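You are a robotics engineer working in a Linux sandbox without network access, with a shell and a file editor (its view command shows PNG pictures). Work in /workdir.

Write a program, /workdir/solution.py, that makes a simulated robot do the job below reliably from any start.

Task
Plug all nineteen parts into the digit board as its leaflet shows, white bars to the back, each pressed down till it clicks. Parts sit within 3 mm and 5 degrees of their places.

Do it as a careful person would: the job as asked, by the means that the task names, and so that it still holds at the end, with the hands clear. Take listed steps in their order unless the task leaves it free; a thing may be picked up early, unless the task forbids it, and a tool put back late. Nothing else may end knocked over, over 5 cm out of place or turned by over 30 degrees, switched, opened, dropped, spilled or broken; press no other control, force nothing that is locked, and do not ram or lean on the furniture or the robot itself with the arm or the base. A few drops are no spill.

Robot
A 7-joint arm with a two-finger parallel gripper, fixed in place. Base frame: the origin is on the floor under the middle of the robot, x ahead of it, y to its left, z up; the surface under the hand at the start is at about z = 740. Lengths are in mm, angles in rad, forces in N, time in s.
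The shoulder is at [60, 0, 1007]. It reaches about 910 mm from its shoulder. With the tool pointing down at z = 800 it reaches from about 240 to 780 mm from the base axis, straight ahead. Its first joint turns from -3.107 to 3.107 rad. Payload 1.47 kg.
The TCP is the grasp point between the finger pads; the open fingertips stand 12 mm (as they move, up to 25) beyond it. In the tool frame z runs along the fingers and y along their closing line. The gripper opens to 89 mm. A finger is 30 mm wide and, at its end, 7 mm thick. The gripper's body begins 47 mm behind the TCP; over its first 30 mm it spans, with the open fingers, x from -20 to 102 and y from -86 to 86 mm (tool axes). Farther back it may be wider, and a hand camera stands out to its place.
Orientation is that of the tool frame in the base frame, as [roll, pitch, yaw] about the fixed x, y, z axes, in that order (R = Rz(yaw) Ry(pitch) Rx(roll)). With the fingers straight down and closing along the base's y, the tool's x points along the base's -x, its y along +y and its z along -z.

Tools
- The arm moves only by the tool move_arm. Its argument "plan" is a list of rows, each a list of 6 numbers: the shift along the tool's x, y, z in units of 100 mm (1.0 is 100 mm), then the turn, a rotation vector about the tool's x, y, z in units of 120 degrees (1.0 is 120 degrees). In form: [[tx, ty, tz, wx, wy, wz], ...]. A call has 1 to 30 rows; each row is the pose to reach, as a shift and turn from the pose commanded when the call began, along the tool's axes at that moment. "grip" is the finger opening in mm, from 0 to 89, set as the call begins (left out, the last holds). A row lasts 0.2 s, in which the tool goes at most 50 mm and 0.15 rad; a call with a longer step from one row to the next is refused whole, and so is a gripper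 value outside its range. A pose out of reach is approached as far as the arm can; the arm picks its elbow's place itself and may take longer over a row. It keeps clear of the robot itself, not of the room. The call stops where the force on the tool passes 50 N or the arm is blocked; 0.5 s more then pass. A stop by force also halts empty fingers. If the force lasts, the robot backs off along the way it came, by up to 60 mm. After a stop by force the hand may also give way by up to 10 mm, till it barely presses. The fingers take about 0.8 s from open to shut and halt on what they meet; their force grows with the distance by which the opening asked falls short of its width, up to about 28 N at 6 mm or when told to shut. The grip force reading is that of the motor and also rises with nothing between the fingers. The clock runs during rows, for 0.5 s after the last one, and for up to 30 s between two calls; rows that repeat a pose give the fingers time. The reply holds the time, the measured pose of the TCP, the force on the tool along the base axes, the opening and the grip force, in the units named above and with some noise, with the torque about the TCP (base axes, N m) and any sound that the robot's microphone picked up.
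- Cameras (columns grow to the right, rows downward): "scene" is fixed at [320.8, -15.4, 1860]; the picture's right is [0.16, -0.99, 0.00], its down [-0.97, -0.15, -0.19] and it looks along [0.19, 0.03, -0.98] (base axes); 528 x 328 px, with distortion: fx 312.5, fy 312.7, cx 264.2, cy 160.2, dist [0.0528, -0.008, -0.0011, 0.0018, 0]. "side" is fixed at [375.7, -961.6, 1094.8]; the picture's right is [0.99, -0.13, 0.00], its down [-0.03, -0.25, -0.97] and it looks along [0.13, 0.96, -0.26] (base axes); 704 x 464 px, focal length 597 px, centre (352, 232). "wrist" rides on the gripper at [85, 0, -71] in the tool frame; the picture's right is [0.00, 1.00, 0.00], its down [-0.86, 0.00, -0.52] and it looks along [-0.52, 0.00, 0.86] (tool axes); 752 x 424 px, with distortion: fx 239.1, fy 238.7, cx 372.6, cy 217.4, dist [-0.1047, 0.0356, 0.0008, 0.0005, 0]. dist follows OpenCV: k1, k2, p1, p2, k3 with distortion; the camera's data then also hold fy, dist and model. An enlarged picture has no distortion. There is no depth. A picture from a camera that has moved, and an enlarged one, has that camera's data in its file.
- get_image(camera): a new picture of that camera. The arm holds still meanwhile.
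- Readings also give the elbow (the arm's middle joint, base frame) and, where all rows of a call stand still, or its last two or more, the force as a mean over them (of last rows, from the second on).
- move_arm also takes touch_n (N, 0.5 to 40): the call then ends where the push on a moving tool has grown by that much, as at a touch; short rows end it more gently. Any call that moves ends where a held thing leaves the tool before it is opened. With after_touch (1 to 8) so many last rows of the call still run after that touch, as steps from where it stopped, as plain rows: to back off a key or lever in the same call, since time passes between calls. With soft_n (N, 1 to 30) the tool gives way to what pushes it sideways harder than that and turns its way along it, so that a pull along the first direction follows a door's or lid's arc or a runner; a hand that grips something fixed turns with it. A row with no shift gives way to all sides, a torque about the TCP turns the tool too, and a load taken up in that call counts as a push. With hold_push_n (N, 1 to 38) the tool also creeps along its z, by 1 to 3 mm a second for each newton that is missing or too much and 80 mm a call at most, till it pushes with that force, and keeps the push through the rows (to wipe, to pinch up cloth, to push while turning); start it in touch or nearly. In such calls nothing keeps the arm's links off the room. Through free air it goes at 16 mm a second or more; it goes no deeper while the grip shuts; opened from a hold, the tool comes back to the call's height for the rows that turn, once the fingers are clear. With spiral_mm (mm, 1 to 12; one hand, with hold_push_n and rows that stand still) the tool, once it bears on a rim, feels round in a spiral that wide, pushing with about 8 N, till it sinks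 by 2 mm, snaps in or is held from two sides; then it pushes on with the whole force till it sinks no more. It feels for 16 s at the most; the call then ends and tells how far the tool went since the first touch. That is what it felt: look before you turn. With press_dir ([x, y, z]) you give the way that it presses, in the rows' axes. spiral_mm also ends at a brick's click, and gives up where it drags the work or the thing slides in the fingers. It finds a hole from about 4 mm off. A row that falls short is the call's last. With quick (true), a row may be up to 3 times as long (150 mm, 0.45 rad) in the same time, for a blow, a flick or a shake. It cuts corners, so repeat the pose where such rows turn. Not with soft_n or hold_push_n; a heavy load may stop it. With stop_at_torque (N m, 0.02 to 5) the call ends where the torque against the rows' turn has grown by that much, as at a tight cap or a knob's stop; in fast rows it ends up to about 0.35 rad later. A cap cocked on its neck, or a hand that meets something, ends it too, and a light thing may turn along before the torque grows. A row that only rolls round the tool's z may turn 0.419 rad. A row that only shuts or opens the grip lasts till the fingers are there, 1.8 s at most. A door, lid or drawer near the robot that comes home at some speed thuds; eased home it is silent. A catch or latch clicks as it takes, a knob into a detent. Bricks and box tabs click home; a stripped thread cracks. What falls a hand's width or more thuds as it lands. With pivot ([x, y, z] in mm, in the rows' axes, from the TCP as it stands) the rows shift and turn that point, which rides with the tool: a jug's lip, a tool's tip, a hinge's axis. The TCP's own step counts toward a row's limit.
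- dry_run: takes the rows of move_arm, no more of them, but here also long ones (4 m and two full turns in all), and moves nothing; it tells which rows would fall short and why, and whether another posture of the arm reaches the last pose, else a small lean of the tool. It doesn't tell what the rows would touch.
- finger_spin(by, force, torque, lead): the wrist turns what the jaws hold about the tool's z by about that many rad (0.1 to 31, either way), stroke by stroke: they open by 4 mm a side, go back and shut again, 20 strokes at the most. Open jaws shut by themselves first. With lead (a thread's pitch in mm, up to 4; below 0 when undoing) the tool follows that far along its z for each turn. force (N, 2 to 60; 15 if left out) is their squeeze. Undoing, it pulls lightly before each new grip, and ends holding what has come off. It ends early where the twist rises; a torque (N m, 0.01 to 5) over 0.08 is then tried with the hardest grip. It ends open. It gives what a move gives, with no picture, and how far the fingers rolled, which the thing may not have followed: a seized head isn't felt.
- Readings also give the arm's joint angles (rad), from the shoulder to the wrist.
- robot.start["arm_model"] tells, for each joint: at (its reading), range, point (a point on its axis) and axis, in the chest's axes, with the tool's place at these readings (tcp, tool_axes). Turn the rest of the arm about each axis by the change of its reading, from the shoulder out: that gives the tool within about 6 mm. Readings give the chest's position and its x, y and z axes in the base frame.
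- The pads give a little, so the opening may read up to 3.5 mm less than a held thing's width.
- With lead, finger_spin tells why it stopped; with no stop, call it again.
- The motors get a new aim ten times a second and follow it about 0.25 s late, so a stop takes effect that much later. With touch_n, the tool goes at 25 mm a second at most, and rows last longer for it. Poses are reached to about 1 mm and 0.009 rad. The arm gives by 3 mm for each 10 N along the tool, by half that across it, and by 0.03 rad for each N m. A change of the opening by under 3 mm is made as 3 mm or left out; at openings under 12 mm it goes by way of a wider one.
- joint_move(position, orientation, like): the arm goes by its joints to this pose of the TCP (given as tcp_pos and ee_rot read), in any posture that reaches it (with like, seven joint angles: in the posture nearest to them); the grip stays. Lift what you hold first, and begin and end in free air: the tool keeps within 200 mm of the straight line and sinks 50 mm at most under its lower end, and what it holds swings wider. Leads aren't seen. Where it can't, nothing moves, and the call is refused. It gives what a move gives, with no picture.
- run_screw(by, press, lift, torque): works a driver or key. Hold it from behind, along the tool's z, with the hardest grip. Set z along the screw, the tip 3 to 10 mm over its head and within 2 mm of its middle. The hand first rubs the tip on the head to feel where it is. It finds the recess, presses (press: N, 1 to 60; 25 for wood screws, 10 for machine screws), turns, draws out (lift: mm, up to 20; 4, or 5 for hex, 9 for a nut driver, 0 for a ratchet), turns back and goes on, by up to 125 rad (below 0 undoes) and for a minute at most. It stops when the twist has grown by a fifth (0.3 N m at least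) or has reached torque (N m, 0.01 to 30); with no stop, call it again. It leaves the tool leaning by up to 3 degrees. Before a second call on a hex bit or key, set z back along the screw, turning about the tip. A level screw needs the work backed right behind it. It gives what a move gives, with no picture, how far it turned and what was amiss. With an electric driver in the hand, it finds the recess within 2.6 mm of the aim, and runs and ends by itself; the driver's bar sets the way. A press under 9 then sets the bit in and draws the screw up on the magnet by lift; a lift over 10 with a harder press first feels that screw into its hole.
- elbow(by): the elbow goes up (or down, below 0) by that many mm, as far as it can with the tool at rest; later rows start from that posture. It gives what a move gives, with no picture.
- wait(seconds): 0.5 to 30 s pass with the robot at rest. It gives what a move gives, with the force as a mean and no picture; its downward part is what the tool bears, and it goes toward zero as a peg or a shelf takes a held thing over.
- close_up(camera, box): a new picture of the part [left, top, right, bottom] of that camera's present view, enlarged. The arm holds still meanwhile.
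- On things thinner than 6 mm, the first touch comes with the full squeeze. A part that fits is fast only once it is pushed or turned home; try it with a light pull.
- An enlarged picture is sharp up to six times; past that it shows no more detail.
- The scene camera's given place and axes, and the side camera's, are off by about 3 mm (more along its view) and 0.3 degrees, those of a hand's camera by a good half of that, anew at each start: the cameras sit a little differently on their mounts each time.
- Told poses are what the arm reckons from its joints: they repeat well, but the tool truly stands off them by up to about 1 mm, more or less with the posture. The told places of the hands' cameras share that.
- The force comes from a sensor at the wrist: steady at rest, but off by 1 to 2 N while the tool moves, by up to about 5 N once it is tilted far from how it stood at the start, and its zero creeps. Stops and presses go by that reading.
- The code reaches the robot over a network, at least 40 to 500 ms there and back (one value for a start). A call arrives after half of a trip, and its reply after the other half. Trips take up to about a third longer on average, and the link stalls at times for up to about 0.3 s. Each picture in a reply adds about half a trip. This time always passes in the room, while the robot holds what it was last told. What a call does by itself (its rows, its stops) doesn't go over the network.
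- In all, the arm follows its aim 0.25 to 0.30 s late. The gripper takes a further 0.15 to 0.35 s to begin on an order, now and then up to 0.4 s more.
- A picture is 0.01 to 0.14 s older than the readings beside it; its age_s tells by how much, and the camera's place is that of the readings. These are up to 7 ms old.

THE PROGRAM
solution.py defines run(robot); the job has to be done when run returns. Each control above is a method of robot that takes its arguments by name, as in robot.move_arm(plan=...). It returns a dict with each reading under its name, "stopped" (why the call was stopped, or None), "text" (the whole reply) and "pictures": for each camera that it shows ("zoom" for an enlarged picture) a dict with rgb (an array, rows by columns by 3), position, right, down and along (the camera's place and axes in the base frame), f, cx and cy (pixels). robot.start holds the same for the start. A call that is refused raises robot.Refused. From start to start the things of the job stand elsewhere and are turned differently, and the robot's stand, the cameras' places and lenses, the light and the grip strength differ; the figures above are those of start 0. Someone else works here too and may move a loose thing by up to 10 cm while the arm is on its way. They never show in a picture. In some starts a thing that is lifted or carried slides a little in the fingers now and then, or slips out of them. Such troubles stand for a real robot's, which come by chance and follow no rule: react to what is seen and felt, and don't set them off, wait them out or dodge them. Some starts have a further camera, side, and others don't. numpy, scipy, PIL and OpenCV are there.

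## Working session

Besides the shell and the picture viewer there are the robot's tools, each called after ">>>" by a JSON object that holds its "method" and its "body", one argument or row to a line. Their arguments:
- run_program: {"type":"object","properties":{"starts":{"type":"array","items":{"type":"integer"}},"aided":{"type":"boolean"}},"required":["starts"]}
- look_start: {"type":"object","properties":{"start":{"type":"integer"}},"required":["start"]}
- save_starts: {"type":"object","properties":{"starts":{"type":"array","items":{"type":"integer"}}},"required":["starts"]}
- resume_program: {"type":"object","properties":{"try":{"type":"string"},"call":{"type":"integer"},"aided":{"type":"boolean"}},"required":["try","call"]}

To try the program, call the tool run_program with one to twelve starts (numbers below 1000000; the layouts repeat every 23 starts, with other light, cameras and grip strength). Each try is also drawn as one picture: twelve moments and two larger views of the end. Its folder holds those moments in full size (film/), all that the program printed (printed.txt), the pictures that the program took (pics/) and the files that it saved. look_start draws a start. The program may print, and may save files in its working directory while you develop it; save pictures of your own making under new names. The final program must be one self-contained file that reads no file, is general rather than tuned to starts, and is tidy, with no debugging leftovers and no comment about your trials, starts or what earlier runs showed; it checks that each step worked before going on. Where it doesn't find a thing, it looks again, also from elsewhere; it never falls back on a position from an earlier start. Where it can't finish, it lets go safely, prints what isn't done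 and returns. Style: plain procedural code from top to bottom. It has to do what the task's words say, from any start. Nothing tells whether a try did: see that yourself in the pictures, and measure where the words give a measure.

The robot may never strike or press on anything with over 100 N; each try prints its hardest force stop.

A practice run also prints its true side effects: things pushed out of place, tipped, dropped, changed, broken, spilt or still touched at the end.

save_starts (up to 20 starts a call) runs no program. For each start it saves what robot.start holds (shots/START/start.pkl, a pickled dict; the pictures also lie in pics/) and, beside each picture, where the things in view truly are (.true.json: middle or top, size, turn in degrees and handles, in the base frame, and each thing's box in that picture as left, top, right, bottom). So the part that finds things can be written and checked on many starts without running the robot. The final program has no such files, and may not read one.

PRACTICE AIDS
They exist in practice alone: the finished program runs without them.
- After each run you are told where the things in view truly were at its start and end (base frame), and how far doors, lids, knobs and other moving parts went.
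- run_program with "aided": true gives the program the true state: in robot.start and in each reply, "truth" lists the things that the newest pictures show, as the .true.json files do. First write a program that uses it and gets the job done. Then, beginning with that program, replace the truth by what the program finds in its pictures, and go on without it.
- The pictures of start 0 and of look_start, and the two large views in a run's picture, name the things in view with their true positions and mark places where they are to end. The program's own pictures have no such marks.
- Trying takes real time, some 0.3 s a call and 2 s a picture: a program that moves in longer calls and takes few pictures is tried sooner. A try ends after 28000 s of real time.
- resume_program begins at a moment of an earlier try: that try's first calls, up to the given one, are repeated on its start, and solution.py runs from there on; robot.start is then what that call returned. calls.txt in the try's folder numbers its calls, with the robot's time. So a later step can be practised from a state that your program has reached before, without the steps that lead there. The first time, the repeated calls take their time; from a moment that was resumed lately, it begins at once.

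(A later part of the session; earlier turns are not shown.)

>>> {"method": "run_program", "body": {
  "starts": [97,99,102,105,109,110,112,113,93,96,100,114],
  "aided": false
}}

```text
start 97: the program ran to its end; ended at 1918 s after 1004 calls; force stops 0; side effects: none; picture: runs/034_start97/film.png
truly, at the start (base frame, mm): decoder block middle [427.0, 197.0, 760.0], turned 14.0 degrees; display block middle [721.0, -517.0, 760.0], turned 55.0 degrees; beige resistor block middle [426.0, -54.0, 747.0], turned 17.0 degrees; beige resistor block middle [361.0, -167.0, 747.0], turned 91.0 degrees; beige resistor block middle [420.0, -246.0, 747.0], turned -72.0 degrees; beige resistor block middle [758.0, -373.0, 747.0], turned 106.0 degrees; beige resistor block middle [312.0, -496.0, 747.0], turned -153.0 degrees; beige resistor block middle [742.0, -275.0, 748.0], turned -138.0 degrees; beige resistor block middle [703.0, -321.0, 747.0], turned -88.0 degrees; green button block middle [743.0, 17.0, 749.0], turned -58.0 degrees; blue resistor block middle [514.0, 228.0, 747.0], turned -89.0 degrees; green button block middle [734.0, -47.0, 749.0], turned 144.0 degrees; blue resistor block middle [567.0, 42.0, 753.0], turned 180.0 degrees; green button block middle [384.0, 87.0, 749.0], turned 13.0 degrees; blue resistor block middle [625.0, 220.0, 747.0], turned 24.0 degrees; green button block middle [819.0, -398.0, 749.0], turned 176.0 degrees
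truly, at the end (base frame, mm): decoder block middle [590.0, -118.0, 771.0], turned -90.0 degrees; display block middle [590.0, -258.0, 771.0], turned -90.0 degrees; beige resistor block middle [674.0, -186.0, 769.0], turned 90.0 degrees; beige resistor block middle [618.0, -186.0, 769.0], turned 89.0 degrees; beige resistor block middle [646.0, -186.0, 769.0], turned 90.0 degrees; beige resistor block middle [506.0, -186.0, 769.0], turned 89.0 degrees; beige resistor block middle [590.0, -186.0, 769.0], turned 90.0 degrees; beige resistor block middle [562.0, -186.0, 769.0], turned 90.0 degrees; beige resistor block middle [534.0, -186.0, 769.0], turned 90.0 degrees; green button block middle [611.0, -56.0, 770.0], turned 90.0 degrees; blue resistor block middle [527.0, -2.0, 769.0], turned 90.0 degrees; green button block middle [653.0, -56.0, 770.0], turned 90.0 degrees; blue resistor block middle [611.0, -2.0, 769.0], turned -90.0 degrees; green button block middle [569.0, -56.0, 770.0], turned 90.0 degrees; blue resistor block middle [653.0, -2.0, 769.0], turned 90.0 degrees; green button block middle [527.0, -56.0, 770.0], turned -90.0 degrees
Trying again with the display part: a pose is out of reach.
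Trying again with the beige part: the part sits too badly in the fingers.
Trying again with the green part: the part slipped.
Trying again with the green part: the part slipped.

start 99: the program ran to its end; ended at 1683 s after 925 calls; force stops 1, the hardest at 54 N; side effects: none; picture: runs/034_start99/film.png
truly, at the start (base frame, mm): decoder block middle [624.0, 265.0, 760.0], turned -11.0 degrees; display block middle [569.0, -490.0, 760.0], turned -42.0 degrees; beige resistor block middle [321.0, 25.0, 747.0], turned -87.0 degrees; beige resistor block middle [346.0, -355.0, 747.0], turned 108.0 degrees; beige resistor block middle [730.0, -100.0, 747.0], turned -134.0 degrees; beige resistor block middle [645.0, -502.0, 747.0], turned -9.0 degrees; beige resistor block middle [818.0, -379.0, 747.0], turned -9.0 degrees; beige resistor block middle [701.0, -459.0, 747.0], turned 36.0 degrees; beige resistor block middle [748.0, -305.0, 747.0], turned -26.0 degrees; green button block middle [730.0, 79.0, 749.0], turned 157.0 degrees; blue resistor block middle [629.0, 91.0, 757.0], turned 83.0 degrees; green button block middle [516.0, 276.0, 749.0], turned 163.0 degrees; blue resistor block middle [315.0, 195.0, 747.0], turned 151.0 degrees; green button block middle [684.0, 257.0, 749.0], turned -113.0 degrees; blue resistor block middle [358.0, 267.0, 747.0], turned -26.0 degrees; green button block middle [356.0, -53.0, 749.0], turned -92.0 degrees
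truly, at the end (base frame, mm): decoder block middle [590.0, -68.0, 771.0], turned -90.0 degrees; display block middle [590.0, -208.0, 771.0], turned -90.0 degrees; beige resistor block middle [646.0, -136.0, 769.0], turned 90.0 degrees; beige resistor block middle [674.0, -136.0, 769.0], turned 90.0 degrees; beige resistor block middle [590.0, -136.0, 769.0], turned 90.0 degrees; beige resistor block middle [618.0, -136.0, 769.0], turned 89.0 degrees; beige resistor block middle [506.0, -136.0, 769.0], turned 90.0 degrees; beige resistor block middle [562.0, -136.0, 769.0], turned 89.0 degrees; beige resistor block middle [534.0, -136.0, 769.0], turned 90.0 degrees; green button block middle [527.0, -6.0, 770.0], turned -90.0 degrees; blue resistor block middle [653.0, 48.0, 769.0], turned 90.0 degrees; green button block middle [611.0, -6.0, 770.0], turned 90.0 degrees; blue resistor block middle [569.0, 48.0, 769.0], turned 90.0 degrees; green button block middle [569.0, -6.0, 770.0], turned 90.0 degrees; blue resistor block middle [527.0, 48.0, 769.0], turned 90.0 degrees; green button block middle [653.0, -6.0, 770.0], turned 90.0 degrees
Trying again with the beige part: a swing was stopped.
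While clearing the hand: the hand didn't get where it was sent.

start 102: the program ran to its end; ended at 1402 s after 827 calls; force stops 0; side effects: none; picture: runs/034_start102/film.png
truly, at the start (base frame, mm): decoder block middle [666.0, 252.0, 760.0], turned 87.0 degrees; display block middle [683.0, -378.0, 766.0], turned -90.0 degrees; beige resistor block middle [435.0, 73.0, 747.0], turned -81.0 degrees; beige resistor block middle [422.0, -19.0, 747.0], turned -88.0 degrees; beige resistor block middle [532.0, -488.0, 747.0], turned -71.0 degrees; beige resistor block middle [529.0, -430.0, 747.0], turned 144.0 degrees; beige resistor block middle [797.0, -348.0, 747.0], turned 167.0 degrees; beige resistor block middle [802.0, -451.0, 747.0], turned -114.0 degrees; beige resistor block middle [444.0, -387.0, 747.0], turned 86.0 degrees; green button block middle [495.0, 92.0, 754.0], turned -3.0 degrees; blue resistor block middle [577.0, 264.0, 747.0], turned -26.0 degrees; green button block middle [596.0, 93.0, 754.0], turned 0.0 degrees; blue resistor block middle [373.0, -84.0, 747.0], turned 113.0 degrees; green button block middle [393.0, 162.0, 749.0], turned -58.0 degrees; blue resistor block middle [469.0, 270.0, 747.0], turned -20.0 degrees; green button block middle [606.0, -465.0, 749.0], turned -61.0 degrees
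truly, at the end (base frame, mm): decoder block middle [590.0, -68.0, 771.0], turned -90.0 degrees; display block middle [590.0, -208.0, 771.0], turned -90.0 degrees; beige resistor block middle [674.0, -136.0, 769.0], turned 89.0 degrees; beige resistor block middle [562.0, -136.0, 769.0], turned 90.0 degrees; beige resistor block middle [618.0, -136.0, 769.0], turned 90.0 degrees; beige resistor block middle [534.0, -136.0, 769.0], turned 90.0 degrees; beige resistor block middle [506.0, -136.0, 769.0], turned 90.0 degrees; beige resistor block middle [646.0, -136.0, 769.0], turned 90.0 degrees; beige resistor block middle [590.0, -136.0, 769.0], turned 90.0 degrees; green button block middle [569.0, -6.0, 770.0], turned 90.0 degrees; blue resistor block middle [527.0, 48.0, 769.0], turned -90.0 degrees; green button block middle [611.0, -6.0, 770.0], turned 90.0 degrees; blue resistor block middle [653.0, 48.0, 769.0], turned 90.0 degrees; green button block middle [653.0, -6.0, 770.0], turned 90.0 degrees; blue resistor block middle [611.0, 48.0, 769.0], turned 90.0 degrees; green button block middle [527.0, -6.0, 770.0], turned 90.0 degrees

start 105: the program ran to its end; ended at 1477 s after 853 calls; force stops 0; side effects: none; picture: runs/034_start105/film.png
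truly, at the start (base frame, mm): decoder block middle [735.0, 73.0, 760.0], turned 23.0 degrees; display block middle [683.0, -278.0, 766.0], turned -90.0 degrees; beige resistor block middle [518.0, 371.0, 747.0], turned -79.0 degrees; beige resistor block middle [486.0, -362.0, 747.0], turned -106.0 degrees; beige resistor block middle [625.0, -170.0, 759.0], turned -35.0 degrees; beige resistor block middle [445.0, -360.0, 747.0], turned -118.0 degrees; beige resistor block middle [747.0, -203.0, 747.0], turned -10.0 degrees; beige resistor block middle [818.0, -278.0, 747.0], turned -12.0 degrees; beige resistor block middle [723.0, -121.0, 752.0], turned -172.0 degrees; green button block middle [346.0, 92.0, 749.0], turned 27.0 degrees; blue resistor block middle [574.0, 192.0, 751.0], turned 0.0 degrees; green button block middle [426.0, -9.0, 749.0], turned -76.0 degrees; blue resistor block middle [362.0, 155.0, 747.0], turned -9.0 degrees; green button block middle [596.0, 379.0, 749.0], turned 62.0 degrees; blue resistor block middle [798.0, 262.0, 747.0], turned -136.0 degrees; green button block middle [735.0, -61.0, 749.0], turned -73.0 degrees
truly, at the end (base frame, mm): decoder block middle [590.0, 32.0, 771.0], turned -90.0 degrees; display block middle [590.0, -108.0, 771.0], turned -90.0 degrees; beige resistor block middle [674.0, -36.0, 769.0], turned 89.0 degrees; beige resistor block middle [590.0, -36.0, 769.0], turned 90.0 degrees; beige resistor block middle [506.0, -36.0, 769.0], turned -89.0 degrees; beige resistor block middle [562.0, -36.0, 769.0], turned 90.0 degrees; beige resistor block middle [646.0, -36.0, 769.0], turned 90.0 degrees; beige resistor block middle [618.0, -36.0, 769.0], turned 90.0 degrees; beige resistor block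 middle [534.0, -36.0, 769.0], turned 90.0 degrees; green button block middle [653.0, 94.0, 770.0], turned 90.0 degrees; blue resistor block middle [653.0, 148.0, 769.0], turned 90.0 degrees; green button block middle [569.0, 94.0, 770.0], turned 90.0 degrees; blue resistor block middle [569.0, 148.0, 769.0], turned 90.0 degrees; green button block middle [527.0, 94.0, 770.0], turned 90.0 degrees; blue resistor block middle [527.0, 148.0, 769.0], turned 90.0 degrees; green button block middle [611.0, 94.0, 770.0], turned 90.0 degrees
Trying again with the beige part: the part slipped.
Trying again with the green part: the part isn't where it was.

start 109: the program ran to its end; ended at 1381 s after 787 calls; force stops 0; side effects: none; picture: runs/034_start109/film.png
truly, at the start (base frame, mm): decoder block middle [680.0, 267.0, 766.0], turned -90.0 degrees; display block middle [745.0, -311.0, 764.0], turned 66.0 degrees; beige resistor block middle [739.0, 192.0, 747.0], turned -19.0 degrees; beige resistor block middle [412.0, -290.0, 747.0], turned 119.0 degrees; beige resistor block middle [432.0, -127.0, 747.0], turned 28.0 degrees; beige resistor block middle [737.0, -33.0, 747.0], turned -66.0 degrees; beige resistor block middle [369.0, -200.0, 747.0], turned 36.0 degrees; beige resistor block middle [802.0, -245.0, 747.0], turned -86.0 degrees; beige resistor block middle [726.0, 48.0, 747.0], turned 41.0 degrees; green button block middle [423.0, 86.0, 749.0], turned -83.0 degrees; blue resistor block middle [344.0, 213.0, 747.0], turned 156.0 degrees; green button block middle [419.0, 151.0, 749.0], turned 86.0 degrees; blue resistor block middle [573.0, 350.0, 747.0], turned 80.0 degrees; green button block middle [525.0, 372.0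, 749.0], turned 163.0 degrees; blue resistor block middle [743.0, 354.0, 747.0], turned -72.0 degrees; green button block middle [542.0, -361.0, 749.0], turned 129.0 degrees
truly, at the end (base frame, mm): decoder block middle [590.0, 32.0, 771.0], turned -90.0 degrees; display block middle [590.0, -108.0, 771.0], turned -90.0 degrees; beige resistor block middle [590.0, -36.0, 769.0], turned 90.0 degrees; beige resistor block middle [534.0, -36.0, 769.0], turned 90.0 degrees; beige resistor block middle [618.0, -36.0, 769.0], turned 90.0 degrees; beige resistor block middle [646.0, -36.0, 769.0], turned 91.0 degrees; beige resistor block middle [562.0, -36.0, 769.0], turned 90.0 degrees; beige resistor block middle [506.0, -36.0, 769.0], turned 90.0 degrees; beige resistor block middle [674.0, -36.0, 769.0], turned 90.0 degrees; green button block middle [569.0, 94.0, 770.0], turned 92.0 degrees; blue resistor block middle [653.0, 148.0, 769.0], turned 90.0 degrees; green button block middle [611.0, 94.0, 770.0], turned 90.0 degrees; blue resistor block middle [527.0, 148.0, 769.0], turned 90.0 degrees; green button block middle [527.0, 94.0, 770.0], turned 90.0 degrees; blue resistor block middle [569.0, 148.0, 769.0], turned 88.0 degrees; green button block middle [653.0, 94.0, 770.0], turned 90.0 degrees

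start 110: the program ran to its end; ended at 1414 s after 819 calls; force stops 0; side effects: none; picture: runs/034_start110/film.png
truly, at the start (base frame, mm): decoder block middle [415.0, 304.0, 760.0], turned 0.0 degrees; display block middle [735.0, 45.0, 760.0], turned -92.0 degrees; beige resistor block middle [741.0, 184.0, 747.0], turned -104.0 degrees; beige resistor block middle [535.0, -262.0, 747.0], turned 110.0 degrees; beige resistor block middle [708.0, -296.0, 747.0], turned -145.0 degrees; beige resistor block middle [806.0, -166.0, 747.0], turned 130.0 degrees; beige resistor block middle [428.0, 60.0, 747.0], turned -72.0 degrees; beige resistor block middle [407.0, -194.0, 747.0], turned 46.0 degrees; beige resistor block middle [326.0, 41.0, 747.0], turned -60.0 degrees; green button block middle [527.0, 455.0, 749.0], turned 54.0 degrees; blue resistor block middle [541.0, 293.0, 761.0], turned 83.0 degrees; green button block middle [406.0, 433.0, 749.0], turned -11.0 degrees; blue resistor block middle [760.0, 359.0, 747.0], turned 16.0 degrees; green button block middle [659.0, 466.0, 749.0], turned -153.0 degrees; blue resistor block middle [596.0, 487.0, 747.0], turned 6.0 degrees; green button block middle [440.0, -20.0, 751.0], turned 160.0 degrees
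truly, at the end (base frame, mm): decoder block middle [590.0, 132.0, 771.0], turned -90.0 degrees; display block middle [590.0, -8.0, 771.0], turned -90.0 degrees; beige resistor block middle [674.0, 64.0, 769.0], turned 90.0 degrees; beige resistor block middle [562.0, 64.0, 769.0], turned 90.0 degrees; beige resistor block middle [534.0, 64.0, 769.0], turned 90.0 degrees; beige resistor block middle [618.0, 64.0, 769.0], turned 90.0 degrees; beige resistor block middle [646.0, 64.0, 769.0], turned 90.0 degrees; beige resistor block middle [590.0, 64.0, 769.0], turned 90.0 degrees; beige resistor block middle [506.0, 64.0, 769.0], turned 91.0 degrees; green button block middle [611.0, 194.0, 770.0], turned 90.0 degrees; blue resistor block middle [653.0, 248.0, 769.0], turned 90.0 degrees; green button block middle [653.0, 194.0, 770.0], turned 90.0 degrees; blue resistor block middle [527.0, 248.0, 769.0], turned 90.0 degrees; green button block middle [569.0, 194.0, 770.0], turned 89.0 degrees; blue resistor block middle [569.0, 248.0, 769.0], turned 89.0 degrees; green button block middle [527.0, 194.0, 770.0], turned 90.0 degrees
Trying again with the green part: the part isn't where it was.

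start 112: the program ran to its end; ended at 1282 s after 788 calls; force stops 0; side effects: none; picture: runs/034_start112/film.png
truly, at the start (base frame, mm): decoder block middle [680.0, 267.0, 766.0], turned -90.0 degrees; display block middle [816.0, -244.0, 760.0], turned -88.0 degrees; beige resistor block middle [395.0, 236.0, 747.0], turned 92.0 degrees; beige resistor block middle [768.0, -352.0, 747.0], turned -150.0 degrees; beige resistor block middle [328.0, -250.0, 747.0], turned -137.0 degrees; beige resistor block middle [319.0, -34.0, 747.0], turned 127.0 degrees; beige resistor block middle [342.0, -120.0, 747.0], turned 114.0 degrees; beige resistor block middle [426.0, -165.0, 747.0], turned -117.0 degrees; beige resistor block middle [639.0, -372.0, 747.0], turned 142.0 degrees; green button block middle [790.0, 308.0, 749.0], turned -151.0 degrees; blue resistor block middle [427.0, 384.0, 747.0], turned 63.0 degrees; green button block middle [346.0, 68.0, 749.0], turned -145.0 degrees; blue resistor block middle [744.0, 78.0, 747.0], turned 3.0 degrees; green button block middle [286.0, 165.0, 749.0], turned 148.0 degrees; blue resistor block middle [645.0, 376.0, 747.0], turned 81.0 degrees; green button block middle [435.0, -362.0, 749.0], turned 120.0 degrees
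truly, at the end (base frame, mm): decoder block middle [590.0, 32.0, 771.0], turned -90.0 degrees; display block middle [590.0, -108.0, 771.0], turned -90.0 degrees; beige resistor block middle [674.0, -36.0, 769.0], turned 90.0 degrees; beige resistor block middle [646.0, -36.0, 769.0], turned 90.0 degrees; beige resistor block middle [562.0, -36.0, 769.0], turned 89.0 degrees; beige resistor block middle [590.0, -36.0, 769.0], turned 90.0 degrees; beige resistor block middle [618.0, -36.0, 769.0], turned 90.0 degrees; beige resistor block middle [506.0, -36.0, 769.0], turned 91.0 degrees; beige resistor block middle [534.0, -36.0, 769.0], turned 90.0 degrees; green button block middle [527.0, 94.0, 770.0], turned 90.0 degrees; blue resistor block middle [569.0, 148.0, 769.0], turned 90.0 degrees; green button block middle [653.0, 94.0, 770.0], turned 92.0 degrees; blue resistor block middle [611.0, 148.0, 769.0], turned 90.0 degrees; green button block middle [611.0, 94.0, 770.0], turned 90.0 degrees; blue resistor block middle [653.0, 148.0, 769.0], turned 90.0 degrees; green button block middle [569.0, 94.0, 770.0], turned 90.0 degrees

start 113: the program ran to its end; ended at 1422 s after 838 calls; force stops 0; side effects: none; picture: runs/034_start113/film.png
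truly, at the start (base frame, mm): decoder block middle [372.0, 233.0, 760.0], turned 177.0 degrees; display block middle [683.0, -178.0, 766.0], turned -90.0 degrees; beige resistor block middle [501.0, 476.0, 747.0], turned -68.0 degrees; beige resistor block middle [343.0, -43.0, 747.0], turned 139.0 degrees; beige resistor block middle [565.0, -254.0, 747.0], turned 36.0 degrees; beige resistor block middle [533.0, -72.0, 751.0], turned -180.0 degrees; beige resistor block middle [779.0, -180.0, 747.0], turned 125.0 degrees; beige resistor block middle [743.0, -85.0, 747.0], turned -172.0 degrees; beige resistor block middle [648.0, -298.0, 747.0], turned -64.0 degrees; green button block middle [301.0, 405.0, 749.0], turned -122.0 degrees; blue resistor block middle [379.0, 331.0, 747.0], turned 126.0 degrees; green button block middle [348.0, 140.0, 749.0], turned -87.0 degrees; blue resistor block middle [399.0, 57.0, 747.0], turned -85.0 degrees; green button block middle [736.0, 182.0, 749.0], turned -91.0 degrees; blue resistor block middle [633.0, 458.0, 747.0], turned -154.0 degrees; green button block middle [371.0, -201.0, 749.0], turned -158.0 degrees
truly, at the end (base frame, mm): decoder block middle [590.0, 132.0, 771.0], turned -90.0 degrees; display block middle [590.0, -8.0, 771.0], turned -90.0 degrees; beige resistor block middle [590.0, 64.0, 769.0], turned 90.0 degrees; beige resistor block middle [674.0, 64.0, 769.0], turned 90.0 degrees; beige resistor block middle [534.0, 64.0, 769.0], turned 90.0 degrees; beige resistor block middle [646.0, 64.0, 769.0], turned 90.0 degrees; beige resistor block middle [562.0, 64.0, 769.0], turned 90.0 degrees; beige resistor block middle [506.0, 64.0, 769.0], turned 90.0 degrees; beige resistor block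 middle [618.0, 64.0, 769.0], turned 90.0 degrees; green button block middle [653.0, 194.0, 770.0], turned 90.0 degrees; blue resistor block middle [611.0, 248.0, 769.0], turned 90.0 degrees; green button block middle [527.0, 194.0, 770.0], turned 90.0 degrees; blue resistor block middle [527.0, 248.0, 769.0], turned 90.0 degrees; green button block middle [569.0, 194.0, 770.0], turned 90.0 degrees; blue resistor block middle [653.0, 248.0, 769.0], turned 90.0 degrees; green button block middle [611.0, 194.0, 770.0], turned 90.0 degrees
Trying again with the decoder part: the part isn't where it was.

start 93: the program ran to its end; ended at 1484 s after 887 calls; force stops 0; side effects: none; picture: runs/034_start93/film.png
truly, at the start (base frame, mm): decoder block middle [554.0, 474.0, 760.0], turned -179.0 degrees; display block middle [539.0, -269.0, 760.0], turned 84.0 degrees; beige resistor block middle [783.0, 383.0, 747.0], turned 135.0 degrees; beige resistor block middle [624.0, -286.0, 747.0], turned 16.0 degrees; beige resistor block middle [751.0, -104.0, 747.0], turned 175.0 degrees; beige resistor block middle [730.0, 2.0, 747.0], turned -2.0 degrees; beige resistor block middle [340.0, -32.0, 747.0], turned 56.0 degrees; beige resistor block middle [542.0, -241.0, 747.0], turned 3.0 degrees; beige resistor block middle [414.0, -107.0, 747.0], turned 179.0 degrees; green button block middle [348.0, 46.0, 749.0], turned 47.0 degrees; blue resistor block middle [429.0, 420.0, 747.0], turned 93.0 degrees; green button block middle [448.0, 172.0, 749.0], turned 175.0 degrees; blue resistor block middle [351.0, 278.0, 747.0], turned -23.0 degrees; green button block middle [416.0, 67.0, 749.0], turned 151.0 degrees; blue resistor block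 middle [378.0, 400.0, 747.0], turned -97.0 degrees; green button block middle [513.0, -72.0, 754.0], turned 0.0 degrees
truly, at the end (base frame, mm): decoder block middle [590.0, 132.0, 771.0], turned -90.0 degrees; display block middle [590.0, -8.0, 771.0], turned -90.0 degrees; beige resistor block middle [618.0, 64.0, 769.0], turned 90.0 degrees; beige resistor block middle [562.0, 64.0, 769.0], turned 90.0 degrees; beige resistor block middle [590.0, 64.0, 769.0], turned 90.0 degrees; beige resistor block middle [534.0, 64.0, 769.0], turned 90.0 degrees; beige resistor block middle [646.0, 64.0, 769.0], turned 90.0 degrees; beige resistor block middle [506.0, 64.0, 769.0], turned -90.0 degrees; beige resistor block middle [674.0, 64.0, 769.0], turned 90.0 degrees; green button block middle [653.0, 194.0, 770.0], turned 90.0 degrees; blue resistor block middle [569.0, 248.0, 769.0], turned -90.0 degrees; green button block middle [611.0, 194.0, 770.0], turned 90.0 degrees; blue resistor block middle [527.0, 248.0, 769.0], turned 90.0 degrees; green button block middle [527.0, 194.0, 770.0], turned 89.0 degrees; blue resistor block middle [653.0, 248.0, 769.0], turned 89.0 degrees; green button block middle [569.0, 194.0, 770.0], turned -89.0 degrees

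start 96: the program ran to its end; ended at 1392 s after 793 calls; force stops 0; side effects: none; picture: runs/034_start96/film.png
truly, at the start (base frame, mm): decoder block middle [306.0, 470.0, 760.0], turned 68.0 degrees; display block middle [569.0, -154.0, 760.0], turned 58.0 degrees; beige resistor block middle [531.0, 393.0, 761.0], turned -89.0 degrees; beige resistor block middle [756.0, 2.0, 747.0], turned -62.0 degrees; beige resistor block middle [413.0, -18.0, 747.0], turned 53.0 degrees; beige resistor block middle [426.0, -101.0, 747.0], turned 132.0 degrees; beige resistor block middle [339.0, -54.0, 747.0], turned 83.0 degrees; beige resistor block middle [421.0, 170.0, 747.0], turned -152.0 degrees; beige resistor block middle [816.0, -28.0, 747.0], turned 111.0 degrees; green button block middle [520.0, 575.0, 749.0], turned -65.0 degrees; blue resistor block middle [307.0, 358.0, 747.0], turned -13.0 degrees; green button block middle [395.0, 259.0, 749.0], turned 117.0 degrees; blue resistor block middle [414.0, 329.0, 747.0], turned 140.0 degrees; green button block middle [729.0, 220.0, 749.0], turned 21.0 degrees; blue resistor block middle [390.0, 412.0, 747.0], turned -109.0 degrees; green button block middle [354.0, 56.0, 749.0], turned 81.0 degrees
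truly, at the end (base frame, mm): decoder block middle [590.0, 232.0, 771.0], turned -90.0 degrees; display block middle [590.0, 92.0, 771.0], turned -90.0 degrees; beige resistor block middle [562.0, 164.0, 769.0], turned -90.0 degrees; beige resistor block middle [534.0, 164.0, 769.0], turned -90.0 degrees; beige resistor block middle [646.0, 164.0, 769.0], turned 90.0 degrees; beige resistor block middle [590.0, 164.0, 769.0], turned 90.0 degrees; beige resistor block middle [618.0, 164.0, 769.0], turned 90.0 degrees; beige resistor block middle [674.0, 164.0, 769.0], turned 89.0 degrees; beige resistor block middle [506.0, 164.0, 769.0], turned 90.0 degrees; green button block middle [569.0, 294.0, 770.0], turned 90.0 degrees; blue resistor block middle [569.0, 348.0, 769.0], turned 90.0 degrees; green button block middle [527.0, 294.0, 770.0], turned 91.0 degrees; blue resistor block middle [527.0, 348.0, 769.0], turned 90.0 degrees; green button block middle [611.0, 294.0, 770.0], turned 90.0 degrees; blue resistor block middle [653.0, 348.0, 769.0], turned 90.0 degrees; green button block middle [653.0, 294.0, 770.0], turned 91.0 degrees

start 100: the program ran to its end; ended at 1570 s after 892 calls; force stops 0; side effects: none; picture: runs/034_start100/film.png
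truly, at the start (base frame, mm): decoder block middle [335.0, 317.0, 760.0], turned 50.0 degrees; display block middle [375.0, -258.0, 760.0], turned -132.0 degrees; beige resistor block middle [644.0, 373.0, 747.0], turned 91.0 degrees; beige resistor block middle [652.0, -364.0, 747.0], turned 88.0 degrees; beige resistor block middle [583.0, -172.0, 751.0], turned -180.0 degrees; beige resistor block middle [824.0, -243.0, 747.0], turned 92.0 degrees; beige resistor block middle [752.0, -131.0, 747.0], turned 43.0 degrees; beige resistor block middle [521.0, -171.0, 751.0], turned -180.0 degrees; beige resistor block middle [725.0, -27.0, 747.0], turned -98.0 degrees; green button block middle [457.0, 155.0, 754.0], turned 0.0 degrees; blue resistor block middle [454.0, 100.0, 747.0], turned 36.0 degrees; green button block middle [578.0, 366.0, 749.0], turned 168.0 degrees; blue resistor block middle [447.0, -6.0, 747.0], turned 166.0 degrees; green button block middle [324.0, 192.0, 749.0], turned 27.0 degrees; blue resistor block middle [747.0, 57.0, 747.0], turned -33.0 degrees; green button block middle [826.0, -307.0, 749.0], turned 126.0 degrees
truly, at the end (base frame, mm): decoder block middle [590.0, 32.0, 771.0], turned -90.0 degrees; display block middle [590.0, -108.0, 771.0], turned -90.0 degrees; beige resistor block middle [674.0, -36.0, 769.0], turned 90.0 degrees; beige resistor block middle [506.0, -36.0, 769.0], turned 90.0 degrees; beige resistor block middle [590.0, -36.0, 769.0], turned 90.0 degrees; beige resistor block middle [618.0, -36.0, 769.0], turned 91.0 degrees; beige resistor block middle [646.0, -36.0, 769.0], turned 90.0 degrees; beige resistor block middle [534.0, -36.0, 769.0], turned -90.0 degrees; beige resistor block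 middle [562.0, -36.0, 769.0], turned 90.0 degrees; green button block middle [611.0, 94.0, 770.0], turned 90.0 degrees; blue resistor block middle [569.0, 148.0, 769.0], turned 90.0 degrees; green button block middle [527.0, 94.0, 770.0], turned 91.0 degrees; blue resistor block middle [527.0, 148.0, 769.0], turned 90.0 degrees; green button block middle [569.0, 94.0, 770.0], turned 90.0 degrees; blue resistor block middle [611.0, 148.0, 769.0], turned 90.0 degrees; green button block middle [653.0, 94.0, 770.0], turned 90.0 degrees
Trying again with the green part: the part slipped.

start 114: the program ran to its end; ended at 1468 s after 882 calls; force stops 0; side effects: none; picture: runs/034_start114/film.png
truly, at the start (base frame, mm): decoder block middle [318.0, 185.0, 760.0], turned 25.0 degrees; display block middle [862.0, -351.0, 760.0], turned -97.0 degrees; beige resistor block middle [732.0, -74.0, 747.0], turned -161.0 degrees; beige resistor block middle [721.0, -262.0, 747.0], turned 84.0 degrees; beige resistor block middle [358.0, -253.0, 747.0], turned 19.0 degrees; beige resistor block middle [293.0, -186.0, 747.0], turned -18.0 degrees; beige resistor block middle [772.0, -387.0, 747.0], turned 163.0 degrees; beige resistor block middle [609.0, -475.0, 747.0], turned -23.0 degrees; beige resistor block middle [516.0, -490.0, 747.0], turned -174.0 degrees; green button block middle [759.0, 159.0, 749.0], turned -101.0 degrees; blue resistor block middle [568.0, 284.0, 747.0], turned 89.0 degrees; green button block middle [365.0, -160.0, 749.0], turned 11.0 degrees; blue resistor block middle [742.0, -10.0, 747.0], turned 145.0 degrees; green button block middle [429.0, 275.0, 749.0], turned -15.0 degrees; blue resistor block middle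 [310.0, 51.0, 747.0], turned -153.0 degrees; green button block middle [750.0, -450.0, 749.0], turned -119.0 degrees
truly, at the end (base frame, mm): decoder block middle [590.0, -68.0, 771.0], turned -90.0 degrees; display block middle [590.0, -208.0, 771.0], turned -90.0 degrees; beige resistor block middle [674.0, -136.0, 769.0], turned 91.0 degrees; beige resistor block middle [646.0, -136.0, 769.0], turned 90.0 degrees; beige resistor block middle [618.0, -136.0, 769.0], turned 90.0 degrees; beige resistor block middle [534.0, -136.0, 769.0], turned 90.0 degrees; beige resistor block middle [506.0, -136.0, 769.0], turned 90.0 degrees; beige resistor block middle [562.0, -136.0, 769.0], turned 90.0 degrees; beige resistor block middle [590.0, -136.0, 769.0], turned 89.0 degrees; green button block middle [611.0, -6.0, 770.0], turned -90.0 degrees; blue resistor block middle [653.0, 48.0, 769.0], turned 90.0 degrees; green button block middle [653.0, -6.0, 770.0], turned 90.0 degrees; blue resistor block middle [611.0, 48.0, 769.0], turned 90.0 degrees; green button block middle [569.0, -6.0, 770.0], turned 89.0 degrees; blue resistor block middle [527.0, 48.0, 769.0], turned 90.0 degrees; green button block middle [527.0, -6.0, 770.0], turned -90.0 degrees
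Trying again with the decoder part: the part slipped.
Trying again with the beige part: the part isn't where it was.
Trying again with the blue part: the part slipped.
```

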